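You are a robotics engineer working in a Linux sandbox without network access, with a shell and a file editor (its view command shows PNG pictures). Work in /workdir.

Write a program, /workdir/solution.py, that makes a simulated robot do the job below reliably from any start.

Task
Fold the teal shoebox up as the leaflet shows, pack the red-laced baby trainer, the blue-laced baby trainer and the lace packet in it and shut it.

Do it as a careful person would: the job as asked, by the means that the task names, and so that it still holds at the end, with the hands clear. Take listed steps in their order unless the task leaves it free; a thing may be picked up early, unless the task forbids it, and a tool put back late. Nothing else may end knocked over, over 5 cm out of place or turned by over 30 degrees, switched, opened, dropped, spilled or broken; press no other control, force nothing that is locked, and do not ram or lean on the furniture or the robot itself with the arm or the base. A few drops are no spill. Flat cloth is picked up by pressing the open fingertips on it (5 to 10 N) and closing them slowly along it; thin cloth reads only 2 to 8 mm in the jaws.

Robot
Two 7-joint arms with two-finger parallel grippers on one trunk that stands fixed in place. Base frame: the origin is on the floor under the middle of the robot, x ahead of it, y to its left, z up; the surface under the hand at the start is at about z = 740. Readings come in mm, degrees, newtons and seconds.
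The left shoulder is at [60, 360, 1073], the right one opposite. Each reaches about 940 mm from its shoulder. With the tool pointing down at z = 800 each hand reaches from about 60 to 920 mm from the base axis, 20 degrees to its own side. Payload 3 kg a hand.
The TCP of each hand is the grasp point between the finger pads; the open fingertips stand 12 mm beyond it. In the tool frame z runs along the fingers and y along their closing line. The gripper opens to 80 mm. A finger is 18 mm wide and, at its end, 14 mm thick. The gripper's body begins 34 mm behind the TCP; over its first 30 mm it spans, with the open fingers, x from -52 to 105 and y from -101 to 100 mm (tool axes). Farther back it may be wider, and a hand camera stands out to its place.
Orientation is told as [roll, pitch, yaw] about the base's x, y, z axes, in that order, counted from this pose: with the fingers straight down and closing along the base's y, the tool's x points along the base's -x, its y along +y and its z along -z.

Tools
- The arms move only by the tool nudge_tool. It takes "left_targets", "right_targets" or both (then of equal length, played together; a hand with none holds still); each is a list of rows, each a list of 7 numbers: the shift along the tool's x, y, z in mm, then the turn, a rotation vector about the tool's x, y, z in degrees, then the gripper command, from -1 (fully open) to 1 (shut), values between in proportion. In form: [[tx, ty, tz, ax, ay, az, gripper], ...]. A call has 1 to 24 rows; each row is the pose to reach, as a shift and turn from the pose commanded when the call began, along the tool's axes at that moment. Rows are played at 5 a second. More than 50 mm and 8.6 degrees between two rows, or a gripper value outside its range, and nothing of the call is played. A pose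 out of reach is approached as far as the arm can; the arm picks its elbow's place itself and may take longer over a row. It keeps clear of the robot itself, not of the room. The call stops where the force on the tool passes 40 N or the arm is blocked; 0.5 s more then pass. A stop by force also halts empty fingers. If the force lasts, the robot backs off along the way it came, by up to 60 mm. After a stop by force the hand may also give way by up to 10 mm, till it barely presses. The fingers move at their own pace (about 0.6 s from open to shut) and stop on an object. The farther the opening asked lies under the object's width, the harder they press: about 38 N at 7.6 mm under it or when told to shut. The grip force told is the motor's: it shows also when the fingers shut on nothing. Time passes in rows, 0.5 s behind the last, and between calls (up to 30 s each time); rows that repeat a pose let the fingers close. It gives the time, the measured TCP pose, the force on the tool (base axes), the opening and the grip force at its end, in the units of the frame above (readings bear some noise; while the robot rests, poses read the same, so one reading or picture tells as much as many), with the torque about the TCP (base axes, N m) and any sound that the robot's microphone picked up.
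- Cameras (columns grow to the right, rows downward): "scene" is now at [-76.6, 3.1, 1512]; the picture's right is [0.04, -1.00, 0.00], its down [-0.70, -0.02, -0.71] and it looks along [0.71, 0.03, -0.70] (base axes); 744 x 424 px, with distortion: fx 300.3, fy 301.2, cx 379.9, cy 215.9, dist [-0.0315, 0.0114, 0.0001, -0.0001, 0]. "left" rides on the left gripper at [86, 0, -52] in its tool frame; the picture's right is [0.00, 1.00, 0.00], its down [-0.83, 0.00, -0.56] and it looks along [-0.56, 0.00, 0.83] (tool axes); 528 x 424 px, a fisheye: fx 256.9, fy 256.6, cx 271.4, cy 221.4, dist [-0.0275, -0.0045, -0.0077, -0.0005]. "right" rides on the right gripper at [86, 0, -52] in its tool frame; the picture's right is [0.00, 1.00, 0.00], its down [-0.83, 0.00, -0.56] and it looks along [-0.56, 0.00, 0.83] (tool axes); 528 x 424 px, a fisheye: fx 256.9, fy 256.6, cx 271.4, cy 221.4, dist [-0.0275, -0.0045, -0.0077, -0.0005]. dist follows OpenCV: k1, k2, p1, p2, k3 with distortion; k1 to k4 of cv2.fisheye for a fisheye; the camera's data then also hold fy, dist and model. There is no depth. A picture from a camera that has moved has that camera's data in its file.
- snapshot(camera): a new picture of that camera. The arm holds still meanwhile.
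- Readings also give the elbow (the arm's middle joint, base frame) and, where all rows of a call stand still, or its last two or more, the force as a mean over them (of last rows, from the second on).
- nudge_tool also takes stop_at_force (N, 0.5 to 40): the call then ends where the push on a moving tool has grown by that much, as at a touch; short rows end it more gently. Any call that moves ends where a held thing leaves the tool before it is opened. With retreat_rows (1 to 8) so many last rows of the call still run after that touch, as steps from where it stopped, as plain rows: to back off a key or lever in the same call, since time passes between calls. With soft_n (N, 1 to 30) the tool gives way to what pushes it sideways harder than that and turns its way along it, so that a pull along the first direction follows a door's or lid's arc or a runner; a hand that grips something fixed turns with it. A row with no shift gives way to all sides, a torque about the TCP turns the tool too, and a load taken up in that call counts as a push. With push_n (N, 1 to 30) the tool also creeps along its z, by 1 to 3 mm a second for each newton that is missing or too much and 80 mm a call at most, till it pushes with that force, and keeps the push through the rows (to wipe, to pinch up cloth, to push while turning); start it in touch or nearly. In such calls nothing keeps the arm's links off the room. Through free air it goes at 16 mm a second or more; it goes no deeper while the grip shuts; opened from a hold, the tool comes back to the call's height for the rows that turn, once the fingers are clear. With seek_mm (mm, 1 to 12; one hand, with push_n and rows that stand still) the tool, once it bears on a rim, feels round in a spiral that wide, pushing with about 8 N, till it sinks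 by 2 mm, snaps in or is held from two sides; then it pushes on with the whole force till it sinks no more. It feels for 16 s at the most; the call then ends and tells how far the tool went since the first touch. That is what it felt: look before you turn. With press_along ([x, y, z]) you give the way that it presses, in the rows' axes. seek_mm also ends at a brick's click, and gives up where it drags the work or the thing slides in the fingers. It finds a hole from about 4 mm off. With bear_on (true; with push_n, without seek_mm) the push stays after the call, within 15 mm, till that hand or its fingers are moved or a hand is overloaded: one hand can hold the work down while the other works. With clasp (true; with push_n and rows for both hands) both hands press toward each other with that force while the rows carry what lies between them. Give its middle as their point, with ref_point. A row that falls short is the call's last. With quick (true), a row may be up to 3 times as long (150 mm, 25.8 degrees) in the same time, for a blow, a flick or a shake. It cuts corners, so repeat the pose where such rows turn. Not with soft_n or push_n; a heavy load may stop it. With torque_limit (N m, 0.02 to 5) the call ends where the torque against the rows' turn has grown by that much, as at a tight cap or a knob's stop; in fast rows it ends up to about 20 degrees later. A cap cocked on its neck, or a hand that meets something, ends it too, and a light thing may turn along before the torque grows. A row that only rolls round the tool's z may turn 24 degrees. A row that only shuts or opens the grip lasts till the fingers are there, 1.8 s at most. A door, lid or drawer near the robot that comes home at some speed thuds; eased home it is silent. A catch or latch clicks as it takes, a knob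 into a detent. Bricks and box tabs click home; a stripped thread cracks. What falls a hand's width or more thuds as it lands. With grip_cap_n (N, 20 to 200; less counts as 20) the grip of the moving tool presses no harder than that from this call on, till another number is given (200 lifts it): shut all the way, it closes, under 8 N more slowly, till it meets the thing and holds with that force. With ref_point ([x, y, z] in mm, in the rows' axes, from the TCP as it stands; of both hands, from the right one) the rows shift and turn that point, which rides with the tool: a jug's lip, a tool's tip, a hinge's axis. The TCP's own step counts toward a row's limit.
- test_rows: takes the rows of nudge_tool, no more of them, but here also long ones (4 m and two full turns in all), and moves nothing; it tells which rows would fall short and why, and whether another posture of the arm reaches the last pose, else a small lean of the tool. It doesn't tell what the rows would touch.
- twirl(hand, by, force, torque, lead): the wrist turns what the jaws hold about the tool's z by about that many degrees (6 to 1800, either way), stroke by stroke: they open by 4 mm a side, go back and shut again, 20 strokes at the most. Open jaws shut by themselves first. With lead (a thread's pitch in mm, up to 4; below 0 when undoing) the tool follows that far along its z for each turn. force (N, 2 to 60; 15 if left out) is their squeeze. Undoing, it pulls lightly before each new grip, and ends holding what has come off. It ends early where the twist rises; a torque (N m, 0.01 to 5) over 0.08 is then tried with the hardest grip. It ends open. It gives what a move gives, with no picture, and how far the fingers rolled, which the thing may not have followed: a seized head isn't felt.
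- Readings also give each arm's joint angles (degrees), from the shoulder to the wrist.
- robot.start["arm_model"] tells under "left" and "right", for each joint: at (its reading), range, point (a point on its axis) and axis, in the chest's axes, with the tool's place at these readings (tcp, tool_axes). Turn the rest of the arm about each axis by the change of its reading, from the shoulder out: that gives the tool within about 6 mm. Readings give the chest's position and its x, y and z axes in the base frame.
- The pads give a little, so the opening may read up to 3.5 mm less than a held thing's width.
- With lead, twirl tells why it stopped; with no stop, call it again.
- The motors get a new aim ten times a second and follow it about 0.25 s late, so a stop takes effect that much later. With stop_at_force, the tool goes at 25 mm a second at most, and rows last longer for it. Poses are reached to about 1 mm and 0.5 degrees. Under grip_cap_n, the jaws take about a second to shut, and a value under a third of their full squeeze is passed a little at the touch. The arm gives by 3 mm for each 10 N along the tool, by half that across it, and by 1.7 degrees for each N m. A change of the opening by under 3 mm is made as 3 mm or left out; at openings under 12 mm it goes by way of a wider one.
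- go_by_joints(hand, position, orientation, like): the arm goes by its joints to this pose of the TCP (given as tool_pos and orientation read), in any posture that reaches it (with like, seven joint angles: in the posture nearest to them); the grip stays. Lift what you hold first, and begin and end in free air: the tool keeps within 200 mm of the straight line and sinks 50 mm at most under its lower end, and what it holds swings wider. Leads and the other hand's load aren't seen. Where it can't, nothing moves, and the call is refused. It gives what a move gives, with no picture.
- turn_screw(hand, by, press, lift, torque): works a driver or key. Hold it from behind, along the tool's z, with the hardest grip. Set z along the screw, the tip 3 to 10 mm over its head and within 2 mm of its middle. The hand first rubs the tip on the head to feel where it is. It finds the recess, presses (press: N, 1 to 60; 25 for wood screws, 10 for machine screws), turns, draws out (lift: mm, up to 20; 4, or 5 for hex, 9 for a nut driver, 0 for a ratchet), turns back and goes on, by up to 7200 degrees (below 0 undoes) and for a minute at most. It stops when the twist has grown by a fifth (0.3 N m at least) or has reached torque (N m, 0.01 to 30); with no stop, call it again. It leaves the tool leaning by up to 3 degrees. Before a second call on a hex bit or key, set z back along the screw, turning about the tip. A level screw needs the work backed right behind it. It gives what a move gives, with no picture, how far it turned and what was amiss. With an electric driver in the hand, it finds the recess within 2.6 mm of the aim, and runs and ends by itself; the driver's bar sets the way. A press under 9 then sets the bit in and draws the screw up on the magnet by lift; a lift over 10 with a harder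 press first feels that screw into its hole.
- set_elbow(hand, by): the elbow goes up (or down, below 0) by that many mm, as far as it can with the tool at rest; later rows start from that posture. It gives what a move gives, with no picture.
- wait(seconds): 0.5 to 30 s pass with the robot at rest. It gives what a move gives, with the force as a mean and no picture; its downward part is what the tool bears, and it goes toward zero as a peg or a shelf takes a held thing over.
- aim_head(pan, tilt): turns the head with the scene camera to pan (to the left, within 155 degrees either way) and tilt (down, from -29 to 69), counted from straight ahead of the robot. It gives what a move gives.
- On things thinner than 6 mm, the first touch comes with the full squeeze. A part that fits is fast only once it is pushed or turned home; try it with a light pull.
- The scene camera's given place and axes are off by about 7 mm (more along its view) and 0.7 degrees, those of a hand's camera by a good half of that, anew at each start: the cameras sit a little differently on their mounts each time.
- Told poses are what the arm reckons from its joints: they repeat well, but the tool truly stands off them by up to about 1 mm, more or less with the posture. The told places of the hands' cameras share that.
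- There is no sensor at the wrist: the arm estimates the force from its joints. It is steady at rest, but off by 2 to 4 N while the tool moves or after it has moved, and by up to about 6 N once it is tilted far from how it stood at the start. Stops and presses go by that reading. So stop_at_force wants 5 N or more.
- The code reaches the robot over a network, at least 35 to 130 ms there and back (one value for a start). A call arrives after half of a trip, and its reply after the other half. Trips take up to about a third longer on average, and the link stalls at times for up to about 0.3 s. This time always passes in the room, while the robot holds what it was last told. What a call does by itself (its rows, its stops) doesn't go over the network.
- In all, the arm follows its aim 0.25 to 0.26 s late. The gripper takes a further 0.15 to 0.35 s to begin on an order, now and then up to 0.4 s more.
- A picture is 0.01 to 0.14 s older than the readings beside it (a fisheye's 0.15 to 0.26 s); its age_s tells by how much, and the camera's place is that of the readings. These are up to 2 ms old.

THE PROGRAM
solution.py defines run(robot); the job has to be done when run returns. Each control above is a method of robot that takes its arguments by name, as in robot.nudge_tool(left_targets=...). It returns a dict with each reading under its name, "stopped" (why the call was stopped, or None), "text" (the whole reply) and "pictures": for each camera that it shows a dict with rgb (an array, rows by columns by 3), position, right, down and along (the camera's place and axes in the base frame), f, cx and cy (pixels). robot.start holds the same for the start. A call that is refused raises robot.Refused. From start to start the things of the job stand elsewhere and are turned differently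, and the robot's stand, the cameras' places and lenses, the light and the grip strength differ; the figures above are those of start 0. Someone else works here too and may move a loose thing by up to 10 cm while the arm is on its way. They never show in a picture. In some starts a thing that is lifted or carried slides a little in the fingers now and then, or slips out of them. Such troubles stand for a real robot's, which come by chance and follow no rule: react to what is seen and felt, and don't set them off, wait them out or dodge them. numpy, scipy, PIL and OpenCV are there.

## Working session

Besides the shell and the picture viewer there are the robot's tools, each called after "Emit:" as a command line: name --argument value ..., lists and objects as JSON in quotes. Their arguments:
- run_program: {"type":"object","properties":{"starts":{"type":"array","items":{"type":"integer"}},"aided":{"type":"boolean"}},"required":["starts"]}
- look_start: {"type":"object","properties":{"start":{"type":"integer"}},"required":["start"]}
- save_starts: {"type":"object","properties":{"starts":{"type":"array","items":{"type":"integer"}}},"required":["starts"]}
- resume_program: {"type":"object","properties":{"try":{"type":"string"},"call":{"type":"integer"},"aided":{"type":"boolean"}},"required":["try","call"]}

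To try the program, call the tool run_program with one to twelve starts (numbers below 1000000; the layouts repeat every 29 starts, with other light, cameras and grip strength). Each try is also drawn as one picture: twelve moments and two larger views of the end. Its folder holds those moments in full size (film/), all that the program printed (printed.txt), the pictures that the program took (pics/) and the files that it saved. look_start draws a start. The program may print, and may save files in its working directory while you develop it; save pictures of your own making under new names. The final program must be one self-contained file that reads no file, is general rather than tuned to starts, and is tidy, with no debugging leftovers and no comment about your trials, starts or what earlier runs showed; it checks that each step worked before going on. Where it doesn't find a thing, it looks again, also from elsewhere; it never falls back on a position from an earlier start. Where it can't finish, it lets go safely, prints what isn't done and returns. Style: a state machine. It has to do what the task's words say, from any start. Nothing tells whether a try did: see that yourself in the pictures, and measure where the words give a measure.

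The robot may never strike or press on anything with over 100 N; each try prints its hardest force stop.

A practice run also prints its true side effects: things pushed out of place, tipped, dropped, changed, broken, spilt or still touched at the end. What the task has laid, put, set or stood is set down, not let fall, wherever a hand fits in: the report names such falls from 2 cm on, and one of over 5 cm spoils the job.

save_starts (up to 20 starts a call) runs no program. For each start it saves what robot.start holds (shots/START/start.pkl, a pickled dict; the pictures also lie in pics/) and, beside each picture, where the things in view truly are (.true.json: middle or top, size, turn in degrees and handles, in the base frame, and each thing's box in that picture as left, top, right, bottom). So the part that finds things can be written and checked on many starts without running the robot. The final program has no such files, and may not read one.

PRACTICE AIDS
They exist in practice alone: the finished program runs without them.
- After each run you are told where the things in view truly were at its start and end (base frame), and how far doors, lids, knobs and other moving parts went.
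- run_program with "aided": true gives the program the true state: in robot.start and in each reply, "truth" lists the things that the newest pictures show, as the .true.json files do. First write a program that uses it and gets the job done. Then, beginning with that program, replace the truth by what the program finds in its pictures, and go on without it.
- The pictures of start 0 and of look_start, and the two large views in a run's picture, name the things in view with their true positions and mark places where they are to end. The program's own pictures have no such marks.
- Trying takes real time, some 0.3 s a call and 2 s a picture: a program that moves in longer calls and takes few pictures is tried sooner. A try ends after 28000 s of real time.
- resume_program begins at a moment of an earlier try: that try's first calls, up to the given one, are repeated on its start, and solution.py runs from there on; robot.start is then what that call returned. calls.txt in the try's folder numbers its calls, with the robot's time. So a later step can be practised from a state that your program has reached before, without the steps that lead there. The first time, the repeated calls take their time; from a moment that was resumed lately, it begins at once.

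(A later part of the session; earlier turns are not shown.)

```bash
cd /workdir
grep -E '>>|TEXT|push' runs/104_start1049/dev.txt | head -52 | sed 's/ clicks 0//; s/Rout=[89][0-9.]* //' | cut -c1-150; diff <(cat src_097/*.py) <(cat src/*.py) | grep -c '^[<>]'
```

```text
>> 212 ([1.0, 1.0], 0, 0) lid=20.0 tuck=14.5 |l[-55,-116,243]F[2,-1,0]g60.0 |r[139,3,264]F[0,2,1]g79.6
>> 213 ([1.0, 1.0], 0, 0) back=68.4 lid=20.0 tuck=14.5 |l[-54,-72,82]F[0,1,1]g60.0 |r[139,3,264]F[-1,3,1]g79.6
>> 214 ([1.0, 1.0], 0, 0) back=68.4 lid=20.0 tuck=14.5 |l[-54,-70,63]F[1,0,0]g60.0 |r[139,3,264]F[-1,3,1]g79.6
>> 215 ([-0.0, 0.0], 0, 0) back=70.5 lid=20.2 tuck=14.5 |l[-54,-56,43]F[-1,2,2]g2.0 |r[139,3,264]F[-1,3,1]g79.6
>> 217 ([-0.0, 0.0], 0, 0) back=70.5 lid=20.2 |l[-54,-56,43]F[1,0,2]g2.0 |r[205,79,177]F[0,2,1]g79.6
>> 218 ([-0.0, 0.0], 0, 0) back=68.6 lid=20.2 tuck=14.5 |l[-54,-56,43]F[1,0,1]g2.0 |r[105,79,127]F[0,1,2]g1.6
>> 219 ([-0.0, -3.0], -1, 1) back=91.9 lid=-11.6 tuck=14.5 |l[-54,-57,43]F[-2,1,2]g2.0 |r[107,60,132]F[4,0,4]g1.6
>> 220 ([-0.0, 0.0], 0, 0) back=84.4 |l[-54,-56,43]F[2,1,1]g2.0 |r[205,55,181]F[-2,3,1]g60.0
>> 222 ([-0.0, 0.0], 0, 0) back=84.1 |l[-54,-56,43]F[0,1,0]g2.0 |r[244,0,163]F[2,3,2]g80.0
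>> 223 ([-2.0, 0.0], 0, 10) back=83.5 |l[-62,-56,48]F[2,1,1]g2.0 |r[244,0,163]F[2,3,2]g80.0
>> 224 ([-2.0, 0.0], 0, 10) back=83.4 |l[-62,-56,48]F[2,0,2]g2.0 |r[164,1,55]F[-1,2,0]g80.0
>> 225 ([-1.0, 0.0], 0, 0) Rin=6.3 Rout=13.8 Rtop=6.9 |l[-54,-56,43]F[1,1,2]g2.0 |r[158,0,59]F[-1,2,-1]g80.0
>> 226 ([-2.0, 1.0], 0, 0) Rin=12.3 Rtop=50.5 |l[-55,-56,43]F[1,4,1]g2.0 |r[27,0,110]F[-2,0,2]g80.0
>> 227 ([-1.0, 0.0], 0, 0) back=80.2 Rout=44.8 Rtop=22.5 |l[-54,-56,43]F[0,1,0]g2.0 |r[213,0,71]F[-1,4,3]g48.0
>> 228 ([-1.0, 1.0], 0, 0) back=78.6 Rin=11.6 Rtop=54.7 |l[-55,-56,43]F[0,3,3]g2.0 |r[79,-1,75]F[0,0,2]g48.0
>> 229 ([-1.0, 0.0], 0, 0) back=79.7 Rin=82.3 Rtop=58.6 |l[-54,-56,43]F[0,0,2]g2.0 |r[75,0,40]F[0,2,3]g32.0
>> 230 ([-0.0, 0.0], 0, 0) back=80.3 Rin=110.8 Rtop=54.7 |l[-53,-56,43]F[1,-2,2]g2.0 |r[79,-1,29]F[0,5,0]g18.4
>> 231 ([-0.0, 0.0], 0, 0) back=81.0 Rin=119.2 Rtop=58.0 |l[-54,-56,43]F[1,-2,1]g2.0 |r[82,0,28]F[-1,7,-1]g8.0
   TEXT 232 stopped in row 3 (right hand): the held thing left the tool; the commanded pose is now the measured one
>> 233 ([-0.0, 1.0], 0, 0) back=82.0 Rin=122.4 Rtop=55.6 |l[-54,-56,43]F[0,0,1]g2.0 |r[82,0,27]F[-1,4,4]g7.6
>> 234 ([-0.0, 1.0], 0, 0) back=82.3 Rin=120.2 Rtop=57.8 |l[-54,-56,43]F[1,0,0]g2.0 |r[82,1,27]F[-3,2,8]g7.6
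>> 235 ([-0.0, 1.0], 0, 0) back=82.4 Rin=118.0 Rtop=60.0 |l[-54,-56,43]F[1,0,0]g2.0 |r[82,0,27]F[-2,2,8]g7.6
>> 236 ([-0.0, 1.0], 0, 0) back=82.6 Rin=115.3 Rtop=62.7 |l[-54,-56,43]F[1,1,0]g2.0 |r[82,0,27]F[-1,2,10]g8.0
>> 237 ([-0.0, 1.0], 0, 0) back=82.7 Rin=113.6 Rtop=64.5 |l[-54,-56,43]F[1,0,1]g2.0 |r[82,1,27]F[-2,3,11]g8.0
>> 238 ([-0.0, 1.0], 0, 0) back=82.8 Rin=111.0 Rtop=66.9 |l[-54,-56,43]F[1,1,1]g2.0 |r[82,1,26]F[-3,1,14]g8.0
>> 239 ([-0.0, 1.0], 0, 0) back=82.9 Rin=107.5 Rtop=65.6 |l[-54,-56,43]F[0,0,1]g2.0 |r[82,0,27]F[1,4,2]g16.0
>> 240 ([-0.0, 1.0], 0, 0) back=82.6 Rin=119.6 Rtop=59.5 |l[-54,-56,43]F[1,1,0]g2.0 |r[83,0,29]F[1,3,-1]g6.8
>> 241 ([-0.0, 1.0], 0, 0) back=82.6 Rin=118.0 Rtop=61.1 |l[-54,-56,43]F[1,2,0]g2.0 |r[83,0,27]F[0,1,3]g6.8
>> 242 ([-0.0, 1.0], 0, 0) back=82.7 Rin=116.3 Rtop=62.7 |l[-54,-56,43]F[1,2,0]g2.0 |r[83,1,27]F[-1,0,6]g7.2
>> 243 ([-0.0, 1.0], 0, 0) back=82.7 Rin=115.1 Rtop=63.7 |l[-54,-56,43]F[1,2,0]g2.0 |r[83,1,27]F[1,0,7]g7.2
>> 244 ([-0.0, 1.0], 0, 0) back=82.8 Rin=113.6 Rtop=65.2 |l[-54,-56,43]F[1,2,0]g2.0 |r[82,1,27]F[0,0,10]g7.2
>> 245 ([-0.0, 1.0], 0, 0) back=82.9 Rin=111.7 Rtop=67.0 |l[-54,-56,43]F[1,2,0]g2.0 |r[82,1,27]F[-1,-1,12]g7.2
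>> 246 ([-0.0, 1.0], 0, 0) back=83.0 Rin=110.2 Rtop=68.5 |l[-54,-56,43]F[1,2,0]g2.0 |r[82,1,26]F[-1,1,14]g7.2
>> 247 ([-0.0, 0.0], 0, 0) back=83.0 Rin=105.7 Rtop=67.1 |l[-54,-56,43]F[0,2,0]g2.0 |r[82,0,26]F[2,1,2]g16.4
>> 248 ([-0.0, 0.0], 0, 0) back=83.0 Rin=114.4 Rtop=63.0 |l[-53,-56,43]F[0,1,1]g2.0 |r[83,0,29]F[2,3,-2]g8.8
>> 249 ([-0.0, 0.0], 0, 0) back=83.0 Rin=112.5 Rtop=64.7 |l[-53,-56,43]F[0,2,1]g2.0 |r[82,0,27]F[0,3,3]g8.8
>> 250 ([-0.0, 0.0], 0, 0) back=83.0 Rin=110.2 Rtop=67.1 |l[-53,-56,43]F[0,1,0]g2.0 |r[82,0,27]F[0,3,3]g8.8
>> 251 ([-0.0, 1.0], 0, 0) back=83.1 Rin=108.9 Rtop=69.4 |l[-54,-56,43]F[0,2,0]g2.0 |r[82,0,27]F[0,2,5]g8.4
   TEXT 252 stopped in row 1 (right hand): the force on the tool passed its limit at 40 N (the readings are from after the
>> 252 ([-0.0, 1.0], 0, 0) back=83.2 Rin=109.2 Rtop=68.3 |l[-53,-56,43]F[0,2,0]g2.0 |r[82,1,26]F[0,2,0]g8.8
A push on the wall ends early: the arm was stopped: stopped in row 1 (right hand): the force on the tool passed its limit at 40 N (the readings are fr
>> 253 ([-0.0, 1.0], 0, 0) back=83.2 Rin=103.1 Rtop=70.2 |l[-53,-56,43]F[0,1,0]g2.0 |r[82,0,26]F[-1,2,4]g15.6
>> 254 ([-0.0, 0.0], 0, 0) back=83.2 Rin=114.0 Rtop=64.4 |l[-53,-56,43]F[0,1,0]g2.0 |r[83,0,29]F[0,3,-1]g7.6
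>> 255 ([-0.0, 0.0], 0, 0) back=83.2 Rin=111.8 Rtop=66.6 |l[-54,-56,43]F[0,2,0]g2.0 |r[83,0,27]F[-1,1,4]g7.6
>> 256 ([-0.0, 1.0], 0, 0) back=83.2 Rin=109.0 Rtop=69.3 |l[-54,-56,43]F[0,2,0]g2.0 |r[82,1,27]F[-2,1,6]g8.0
>> 257 ([-0.0, 1.0], 0, 0) back=83.2 Rin=106.3 Rtop=72.0 |l[-54,-56,43]F[0,2,0]g2.0 |r[82,1,26]F[-3,0,8]g8.0
>> 258 ([-0.0, 1.0], 0, 0) back=83.2 Rin=104.1 Rtop=74.3 |l[-54,-56,43]F[0,3,0]g2.0 |r[82,1,26]F[-2,1,11]g8.0
>> 259 ([-0.0, 1.0], 0, 0) back=83.2 Rin=104.1 Rtop=74.3 |l[-54,-56,43]F[0,3,0]g2.0 |r[82,1,26]F[-3,0,14]g8.0
>> 260 ([-0.0, 1.0], 0, 0) back=83.2 Rin=104.5 Rtop=73.9 |l[-54,-56,43]F[0,3,0]g2.0 |r[82,1,26]F[-4,-1,16]g8.0
>> 261 ([-0.0, 1.0], 0, 0) back=83.2 Rin=104.5 Rtop=73.9 |l[-54,-56,43]F[0,3,0]g2.0 |r[82,1,26]F[-4,-2,19]g8.0
>> 262 ([-0.0, 1.0], 0, 0) back=83.2 Rin=104.5 Rtop=73.9 |l[-54,-56,43]F[1,4,0]g2.0 |r[82,1,26]F[-6,-3,23]g8.0
>> 263 ([-0.0, 1.0], 0, 0) back=83.2 Rin=104.5 Rtop=73.9 |l[-54,-56,43]F[0,4,0]g2.0 |r[82,1,26]F[-7,-4,25]g8.4
67
```

```bash
cd /workdir; ls; wc -l src/*.py; cat mk.sh
```

```text
__pycache__
dev
mk.sh
pics
runs
shots
solution.py
src
src_048
src_067
src_077
src_083
src_089
src_094
src_097
start0
   87 src/10_geom.py
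   56 src/15_box.py
   33 src/18_chain.py
  136 src/20_arms.py
   89 src/25_view.py
  139 src/28_shape.py
  119 src/29_goods.py
  159 src/30_eyes.py
  391 src/40_moves.py
  388 src/50_job.py
   26 src/60_run.py
 1623 total
#!/bin/bash
# ./mk.sh [final | RESUME_PKL|- STOP ATTEMPTS]
cd /workdir
if [ "$1" = final ]; then cat src/*.py > solution.py; else
R=None; [ -n "$1" ] && [ "$1" != - ] && R="'/workdir/runs/$1'"
(cat src/*.py; echo "RESUME=$R; STOP=${2:-99}; ATTEMPTS=${3:-5}"; cat dev/rec.py; [ -n "$4" ] && cat $4) > solution.py; fi
python3 -m py_compile solution.py
```

```bash
cd /workdir; cat src/50_job.py
```

```text
SIDE = {"left": "L", "right": "R"}


class Job:
    """The states of the job. Each acts on the box as last seen, and ends with a look that checks its work."""

    def __init__(self, robot):
        self.arms = Arms(robot)
        self.eyes = Eyes(robot, self.arms)
        self.moves = Moves(self.arms)
        self.box = None
        self.goods = []         # those that lie on the board
        self.places = {}        # where across the box the packed ones lie
        self.aims = {}          # the creases being worked on, and the angles they are to have

    def look(self, at=None, hands=HANDS):
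        """Find the box, expected `at` a place, with the creases being worked on folded or not."""
        at = at or self.box
        before = Box(at.origin, at.yaw, {**dict.fromkeys(self.aims, 0), **self.box.folds})
        self.box = self.eyes.box(*([before.changed(**self.aims)] if self.aims else []), before, hands=hands)

    def check(self, slack=25):
        """Look whether the creases being worked on are folded."""
        self.look()
        for name, angle in self.aims.items():
            if self.box.folds[name] < angle - slack:
                raise Trouble(f"the crease '{name}' is not folded far enough")
        self.aims = {}

    def angle(self, crease):
        return self.box.folds.get(crease, 0)

    def spots(self, aheads, asides):
        """Places for the box with its front to the robot, the preferred ones first."""
        edge = self.eyes.edge
        return [Frame(edge((ahead, aside, 0)), edge.yaw - 90) for aside in asides for ahead in aheads]

    @staticmethod
    def room(place, low, high, goods):
        """How far the goods are from the rectangle `low` to `high` of that place; below zero if they are in it."""
        points = place.local(np.vstack([good.points() for good in goods] or [np.full((1, 3), 1e4)]))[:, :2]
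        beyond = np.maximum(np.array(low) - points, points - high)
        return (np.linalg.norm(np.maximum(beyond, 0), axis=1) + np.minimum(beyond.max(1), 0)).min()

    def roomy(self, places, low, high, clear, goods=None):
        """The first place whose rectangle is `clear` mm off the goods, else the roomiest."""
        return max(places, key=lambda place: min(clear, self.room(place, low, high, goods or self.goods)))

    def at(self, goal, near, straight):
        return np.linalg.norm(self.box.origin - goal.origin) < near and abs(wrap(self.box.yaw - goal.yaw)) < straight

    def bring(self, goal, near=18, straight=5):
        """Carry the box by its front wall, unless it stands there already."""
        if not self.at(goal, near, straight):
            if not -125 < wrap(self.box.yaw) < 25:
                raise Trouble("the box's front wall is out of reach")
            self.moves.carry(self.box, goal)
            self.look(goal)
            if not self.at(goal, near, straight):
                raise Trouble("the box has not come along")

    def drag(self, goal_for, near, straight):
        """Drag the flat blank stroke by stroke, with a look after each."""
        for _ in range(25):
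            goal = goal_for(self.box)
            if np.linalg.norm(goal(HUB) - self.box(HUB)) < near and abs(wrap(goal.yaw - self.box.yaw)) < straight:
                return
            self.moves.stroke(self.box, goal, self.eyes.edge)
            views = [self.eyes.view(hand) for hand in HANDS]
            self.box = self.eyes.best([self.box.centred(views)], views)
        raise Trouble("the blank does not follow the fingertips")

    def over_edge(self):
        """The place where the blank's left side juts over the table's edge, so that a finger gets under it."""
        return Frame(self.eyes.edge((32, -30, 0)), self.eyes.edge.yaw)

    def survey(self):
        self.box = self.eyes.survey()
        self.goods = self.eyes.goods()
        self.look()

    def front_wall(self):
        goal = self.over_edge()
        if self.angle("front") > 40:
            return self.check()
        if abs(wrap(self.box.yaw - goal.yaw)) > 12:
            hub = self.roomy(self.spots((135, 120, 105), (0, -25, 25, -50, 50)), (0, 0), (0, 0), 245).origin

            def about(yaw):
                return Frame(hub - turn(UP, yaw) @ HUB, yaw)

            self.drag(lambda now: about(now.yaw), 25, 180)
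            self.drag(lambda now: about(goal.yaw), 40, 8)
        self.drag(lambda now: goal, 3.5, 1.2)
        self.look()
        if not self.at(goal, 8, 2.5):
            raise Trouble("the blank is not at the table's edge")
        self.aims = dict(front=65)
        self.moves.fold_front(self.box)
        self.check()

    def back_wall(self):
        self.bring(self.over_edge(), 7, 2.5)
        self.aims = dict(back=84, lid=2, tuck=8, Lbe=-12, Rbe=-12)
        self.moves.fold_back(self.box)
        self.check()

    def ears(self, hand):
        self.bring(self.roomy(self.spots((105, 90), (100, 75, 50, 25)), (-205, -130), (205, 120), 10))
        self.aims = {"front": 60, "back": 65, SIDE[hand] + "fe": 88, SIDE[hand] + "be": 86}
        self.moves.fold_ears(hand, self.box)
        self.check()

    def side_wall(self, hand):
        asides = (100, 75, 50) if hand == "right" else (-55, -35)
        places = self.spots((105, 90), asides)
        if self.at(places[0], 55, 5) and hand == "right":
            places.insert(0, self.box)
        self.bring(self.roomy(places, (-250, -62), (250 if hand == "right" else 100, 62), 10))
        self.moves.pinch_front(OTHER[hand], self.box)
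        if self.angle("lid") > 6:
            self.moves.right_lid(hand, self.box, 100 if hand == "right" else 90)
            self.box = self.box.changed(lid=1)
        elif self.angle("back") < 86 and hand == "right":
            self.moves.right_back_wall(hand, self.box)
        if self.angle(SIDE[hand] + "out") < 70:
            self.arms.clicks = 0
        self.aims = {"front": 90, "back": 89, **{SIDE[hand] + name: 90 for name in ("fe", "be", "out", "top", "in")}}
        self.moves.roll_side(hand, self.box)
        self.moves.lock_side(hand, self.box)
        self.moves.leave_front(OTHER[hand], self.box)
        self.check()

    def outside(self, good):
        return np.any(abs(self.box.local(good.origin)[:2]) > (85, 56))

    def find(self, name):
        """The thing of that name on the board, looked for from several sides."""
        for lookout in ((290, 150, -90), (140, 80, -90), (330, 260, -90), (200, 200, 60)):
            self.goods = [good for good in self.eyes.goods(*lookout) if self.outside(good)]
            for wanted in aliases(name):
                for good in self.goods:
                    if good.name == wanted:
                        return Good(name, good.origin, good.yaw, good.lie)
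        raise Trouble(f"the {name} is not to be seen")

    def passable(self, goal):
        """Whether the folded box can slide there without pushing one of the goods."""
        rooms = [self.room(Frame(origin, goal.yaw), (-87, -58), (87, 58), self.goods)
                 for origin in np.linspace(self.box.origin, goal.origin, 12)]
        return min(rooms) > min(rooms[0], 8) - 2

    def make_room(self, good):
        """Slide the box so that the hand, turned any way over the thing, clears the upright lid."""
        ahead, aside, _ = self.eyes.edge.local(self.box.origin)
        places = [self.box] * int(65 < ahead < 150 and abs(aside) < 170 and abs(wrap(self.box.yaw + 90)) < 10)
        places += filter(self.passable, self.spots((105, 80, 130), (0, 35, -35, 70, -70, 100, -100, 150, -150)))
        goal = self.roomy(places or [self.box], (-127, -40), (127, 60), 105, [good])
        if goal is not self.box:
            self.moves.slide("left" if self.box.local(goal.origin)[0] < 0 else "right", self.box, goal)
            self.look(goal)

    def over(self, hand, good, height):
        """Waypoints that turn the hand over the thing, its camera on the side of the grip, or as near so as it can."""
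        ends = (0, 180) if good.name == PACKET else (0,)
        for askew in (0, 8, -8, 16, -16, 24, -24):
            for end in sorted(ends, key=lambda end: abs(wrap(good.yaw + end + 90))):
                turned = Good(good.name, good.origin, good.yaw + end, good.lie)
                ways = self.arms.turning(hand, turned.way((0, GRIP, height), attitude(askew - 90), 60, 30))
                if ways:
                    return turned, ways
        raise Trouble(f"the {good.name} is out of reach")

    def take(self, hand, good):
        """Come down on the thing in steps, looking anew at each, and grip it."""
        arms, heights = self.arms, [265, 120, 62]
        for _ in range(8):
            good, ways = self.over(hand, good, heights[0])
            arms.go(hand, *ways, Way())
            seen = good if heights[0] == 265 else self.eyes.again(hand, good)
            if seen is None:
                raise Trouble(f"the {good.name} is no longer where it was")
            steady = np.linalg.norm(seen.origin - good.origin) < 12
            good = Good(good.name, seen.origin, seen.yaw, seen.lie)
            if steady and len(heights) == 1:
                break
            if not steady:
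                arms.go(hand, Way(np.array([*arms.aim[hand][0][:2], BOARD + 120]), step=25))
                if np.linalg.norm(np.maximum(abs(self.box.local(good.origin)[:2] - (0, 10)) - (127, 50), 0)) < 125:
                    raise Trouble(f"the {good.name} has come too near the box")
            heights = heights[1:] if steady else [120, 62]
        else:
            raise Trouble(f"the {good.name} does not stay in its place")
        height = good.grip_height()
        good, ways = self.over(hand, good, 62)
        grip = Way(ways[-1].position - (62 - height) * UP, ways[-1].axes, step=5)
        if arms.go(hand, *ways, grip, stop_at_force=9):
            raise Trouble(f"the fingers have met the {good.name} too early")
        arms.go(hand, Way(gap=0), grip_cap_n=20)
        if not 12 < arms.gap(hand) < 46:
            raise Trouble(f"the {good.name} is not between the fingers")
        arms.laden = hand
        if good.pitch:
            self.goods.append(good)
            raise Trouble(f"the {good.name} rests on something and has to be set down level first")
        return Load(self.eyes, hand, good, good.way((0, GRIP, height), DOWN))

    def stage(self, hand):
        """Waypoints that carry what the hand holds over a free spot of the board, unless it is over one."""
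        side, here = self.box.side(hand), Frame(self.arms.position(hand), 0)
        across, along, height = side.local(here.origin)
        at_box = abs(across) < 200 and along < 70
        if not at_box and self.room(here, (0, 0), (0, 0), self.goods) > 80:
            return []
        places = [Frame(side((u, v, 0)), 0) for u in (265, 320) for v in (-10, 60, 130, 200)]
        place = side.local(self.roomy(places, (0, 0), (0, 0), 85).origin)
        height = max(120, height + 25) if at_box else max(85, height)
        round_lid = [(200, GRIP - 5, height)] if at_box else [(265, 130, height)] * int(along > 130)
        return [Way(side((across, along, height)), step=12), *(Way(side(point), step=25) for point in round_lid),
                Way(side((*place[:2], 85)), step=20)]

    def release(self, hand, gap):
        self.arms.laden = None
        self.arms.go(hand, Way(gap=gap), Way(), Way(), grip_cap_n=200)

    def put_in(self, load):
        """Carry the thing, low over the board and round the lid, into the box."""
        arms, box, hand, name = self.arms, self.box, load.hand, load.good.name
        side, carried = box.side(hand), arms.aim[hand][0][2] - BOARD + 24
        free = -np.sign(self.places[RED]) if name == BLUE else side.mirror
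        opening = max(load.good.width + 7, arms.gap(hand) + 8)
        across = AISLE if name == PACKET else free * (54 - opening / 2)
        arms.go(hand, arms.shift(hand, 24 * UP, 8))
        if side.local(arms.aim[hand][0])[1] > 130:
            arms.go(hand, Way(side((265, 130, carried)), step=25))
        route = arms.turning(hand, side.way((265, -30, carried), DOWN, 0, 25))
        if not route:
            raise Trouble(f"the {name} cannot be turned toward the box")
        arms.go(hand, *route, Way())
        over = 70 - load.corners()[:, 2].min()
        arms.go(hand, side.way((170, GRIP - 2, over), DOWN, 0, 20), box.way((across, GRIP - 2, over), DOWN, 0, 20))
        corners = load.corners()
        along, sole = 2.5 - (corners[:, 1].min() + corners[:, 1].max()) / 2, corners[:, 2].min()
        if not arms.go(hand, box.way((across, along, over - 5), DOWN, 0, 4), box.way((across, along, 49 - sole), DOWN, 0, 4),
                       Way(), stop_at_force=8):
            load.corners()
        bottom = box.way((across, along, max(28, CARD - sole - 1)), DOWN, 0, 4)
        for _ in range(2):
            arms.go(hand, bottom, stop_at_force=7)
            if arms.position(hand)[2] < bottom.position[2] + 6:
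                break
        else:
            raise Trouble(f"the {name} does not go down into the box")
        self.release(hand, opening)
        arms.go(hand, box.way((across, along, 110), DOWN, step=14), side.way(BESIDE, DOWN, step=40))

    def lift_out(self, name, ends):
        """Take a thing that lies on the box or askew in it by its front part, and set it down on the board."""
        arms, (front, back) = self.arms, ends
        hand = "left" if front[0] < 0 else "right"
        side, point = self.box.side(hand), np.array([front[0], front[1] + 8, max(28, front[2] + 4)])
        axes = attitude(np.clip(wrap(np.degrees(np.arctan2(back[1] - front[1], back[0] - front[0])) - 90, 180), -30, 30) - 90)
        self.moves.stand_aside(OTHER[hand], self.box)
        arms.go(hand, side.way((200, -40, 265), DOWN, 44, 40), side.way((200, -40, 140), DOWN, 44, 40),
                self.box.way((*point[:2], 140), axes, 44, 30), self.box.way(point + 35 * UP, axes, 44, 20))
        arms.go(hand, self.box.way(point, axes, 44, 4), stop_at_force=10)
        arms.go(hand, Way(gap=0), grip_cap_n=20)
        arms.laden = hand
        self.let_go()
        self.look()

    def packed(self, name):
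        """Whether the last look showed the thing lying in its place: a trainer along a side, the packet between them."""
        ends = self.eyes.at_box(name, self.box)
        if ends is None:
            return False
        across, _, height = ends.T
        self.places[name] = across.mean()
        if name == PACKET:
            return max(abs(across - AISLE)) < 22 and max(height) < 32
        apart = name == RED or abs(self.places[BLUE] - self.places[RED]) > 55
        return apart and min(across * np.sign(across[0])) > 22 and np.ptp(across) < 22 and max(height) < 42

    def pack(self, name):
        if self.packed(name):
            return
        ends = self.eyes.at_box(name, self.box)
        if ends is not None:
            self.lift_out(name, ends)
        good = self.find(name)
        self.make_room(good)
        hand = "left" if self.box.local(good.origin)[0] < 0 else "right"
        self.moves.stand_aside(OTHER[hand], self.box)
        self.goods = [other for other in self.goods if np.linalg.norm(other.origin - good.origin) > 1]
        self.put_in(self.take(hand, good))
        self.look()
        if not self.packed(name):
            raise Trouble(f"the {name} does not lie in its place")

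    def spread(self):
        self.moves.stand_aside("left", self.box)
        self.moves.spread_trainers("right", self.box, (self.places[RED] + self.places[BLUE]) / 2)
        self.look()
        if not (self.packed(RED) and self.packed(BLUE)) or abs(self.places[RED] - self.places[BLUE]) < 80:
            raise Trouble("the trainers have not made room")

    def wings(self):
        """One hand holds the lid while the other folds a wing. The left one ends holding the lid by its wing."""
        moves, goal = self.moves, self.spots((105,), (0,))[0]
        if not self.at(goal, 45, 8):
            moves.slide("right", self.box, goal)
            self.look(goal)
        self.aims = dict(Lwing=100, Rwing=92)
        moves.stand_aside("left", self.box)
        moves.pinch_tuck("right", self.box)
        moves.fold_wing("left", self.box)
        moves.leave_tuck("right")
        moves.fold_wing("right", self.box)
        moves.leave_wing("right", self.box)
        self.box, self.aims = self.box.changed(Lwing=170, Rwing=92), {}
        self.look(hands=("right",))

    def glance(self, **folds):
        """Follow a small slide of the box with the left camera, from where it is."""
        seen = self.box.changed(**folds).fitted([self.eyes.view("left")])
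        if self.at(seen, 16, 8):
            self.box = Box(seen.origin, seen.yaw, self.box.folds)

    def take_ridge(self):
        """The right hand folds the tuck and takes the lid by its ridge, the left holds the box. The lid's angle then."""
        moves = self.moves
        if self.angle("tuck") > 40:
            lid = np.clip(self.angle("lid") + 5, 33, 57)
            moves.steady("left", self.box)
            moves.catch_tuck("right", self.box, lid)
            return lid
        if self.arms.gap("left") > 30:
            moves.fold_wing("left", self.box)
        moves.fold_tuck("right", self.box)
        moves.leave_wing("left", self.box)
        self.glance(lid=1, tuck=100, Lwing=103)
        moves.steady("left", self.box)
        return 0

    def lid(self):
        moves, lid = self.moves, self.angle("lid")
        if lid > 84:
            return
        self.box, self.aims = self.box.changed(Lwing=100), dict(lid=89, tuck=90)
        if lid > 63:
            moves.stand_aside("left", self.box)
            moves.over_lid("right", self.box)
        else:
            lid = self.take_ridge()
            moves.lower_lid("right", self.box, lid)
            moves.leave_wall("left", self.box)
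        moves.press_lid("right", self.box, lid)
        self.check(slack=5)

    def let_go(self):
        """Set down what a hand still holds, and take both hands out of the way."""
        arms, hand = self.arms, self.arms.laden
        arms.resync()
        arms.laden = None
        if hand and arms.gap(hand) > 8:
            arms.go(hand, *self.stage(hand), Way())
            arms.go(hand, Way(np.array([*arms.aim[hand][0][:2], BOARD + 19]), step=5), stop_at_force=12)
            self.release(hand, 64)
        self.moves.withdraw()


STATES = [
    ("find the blank", Job.survey),
    ("raise the front wall", Job.front_wall),
    ("raise the back wall", Job.back_wall),
    ("fold the left ears in", lambda job: job.ears("left")),
    ("fold the right ears in", lambda job: job.ears("right")),
    ("roll and lock the right wall", lambda job: job.side_wall("right")),
    ("roll and lock the left wall", lambda job: job.side_wall("left")),
    ("pack the red-laced trainer", lambda job: job.pack(RED)),
    ("pack the blue-laced trainer", lambda job: job.pack(BLUE)),
    ("make room between the trainers", Job.spread),
    ("pack the lace packet", lambda job: job.pack(PACKET)),
    ("fold the wings in", Job.wings),
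    ("shut the lid", Job.lid),
]
```

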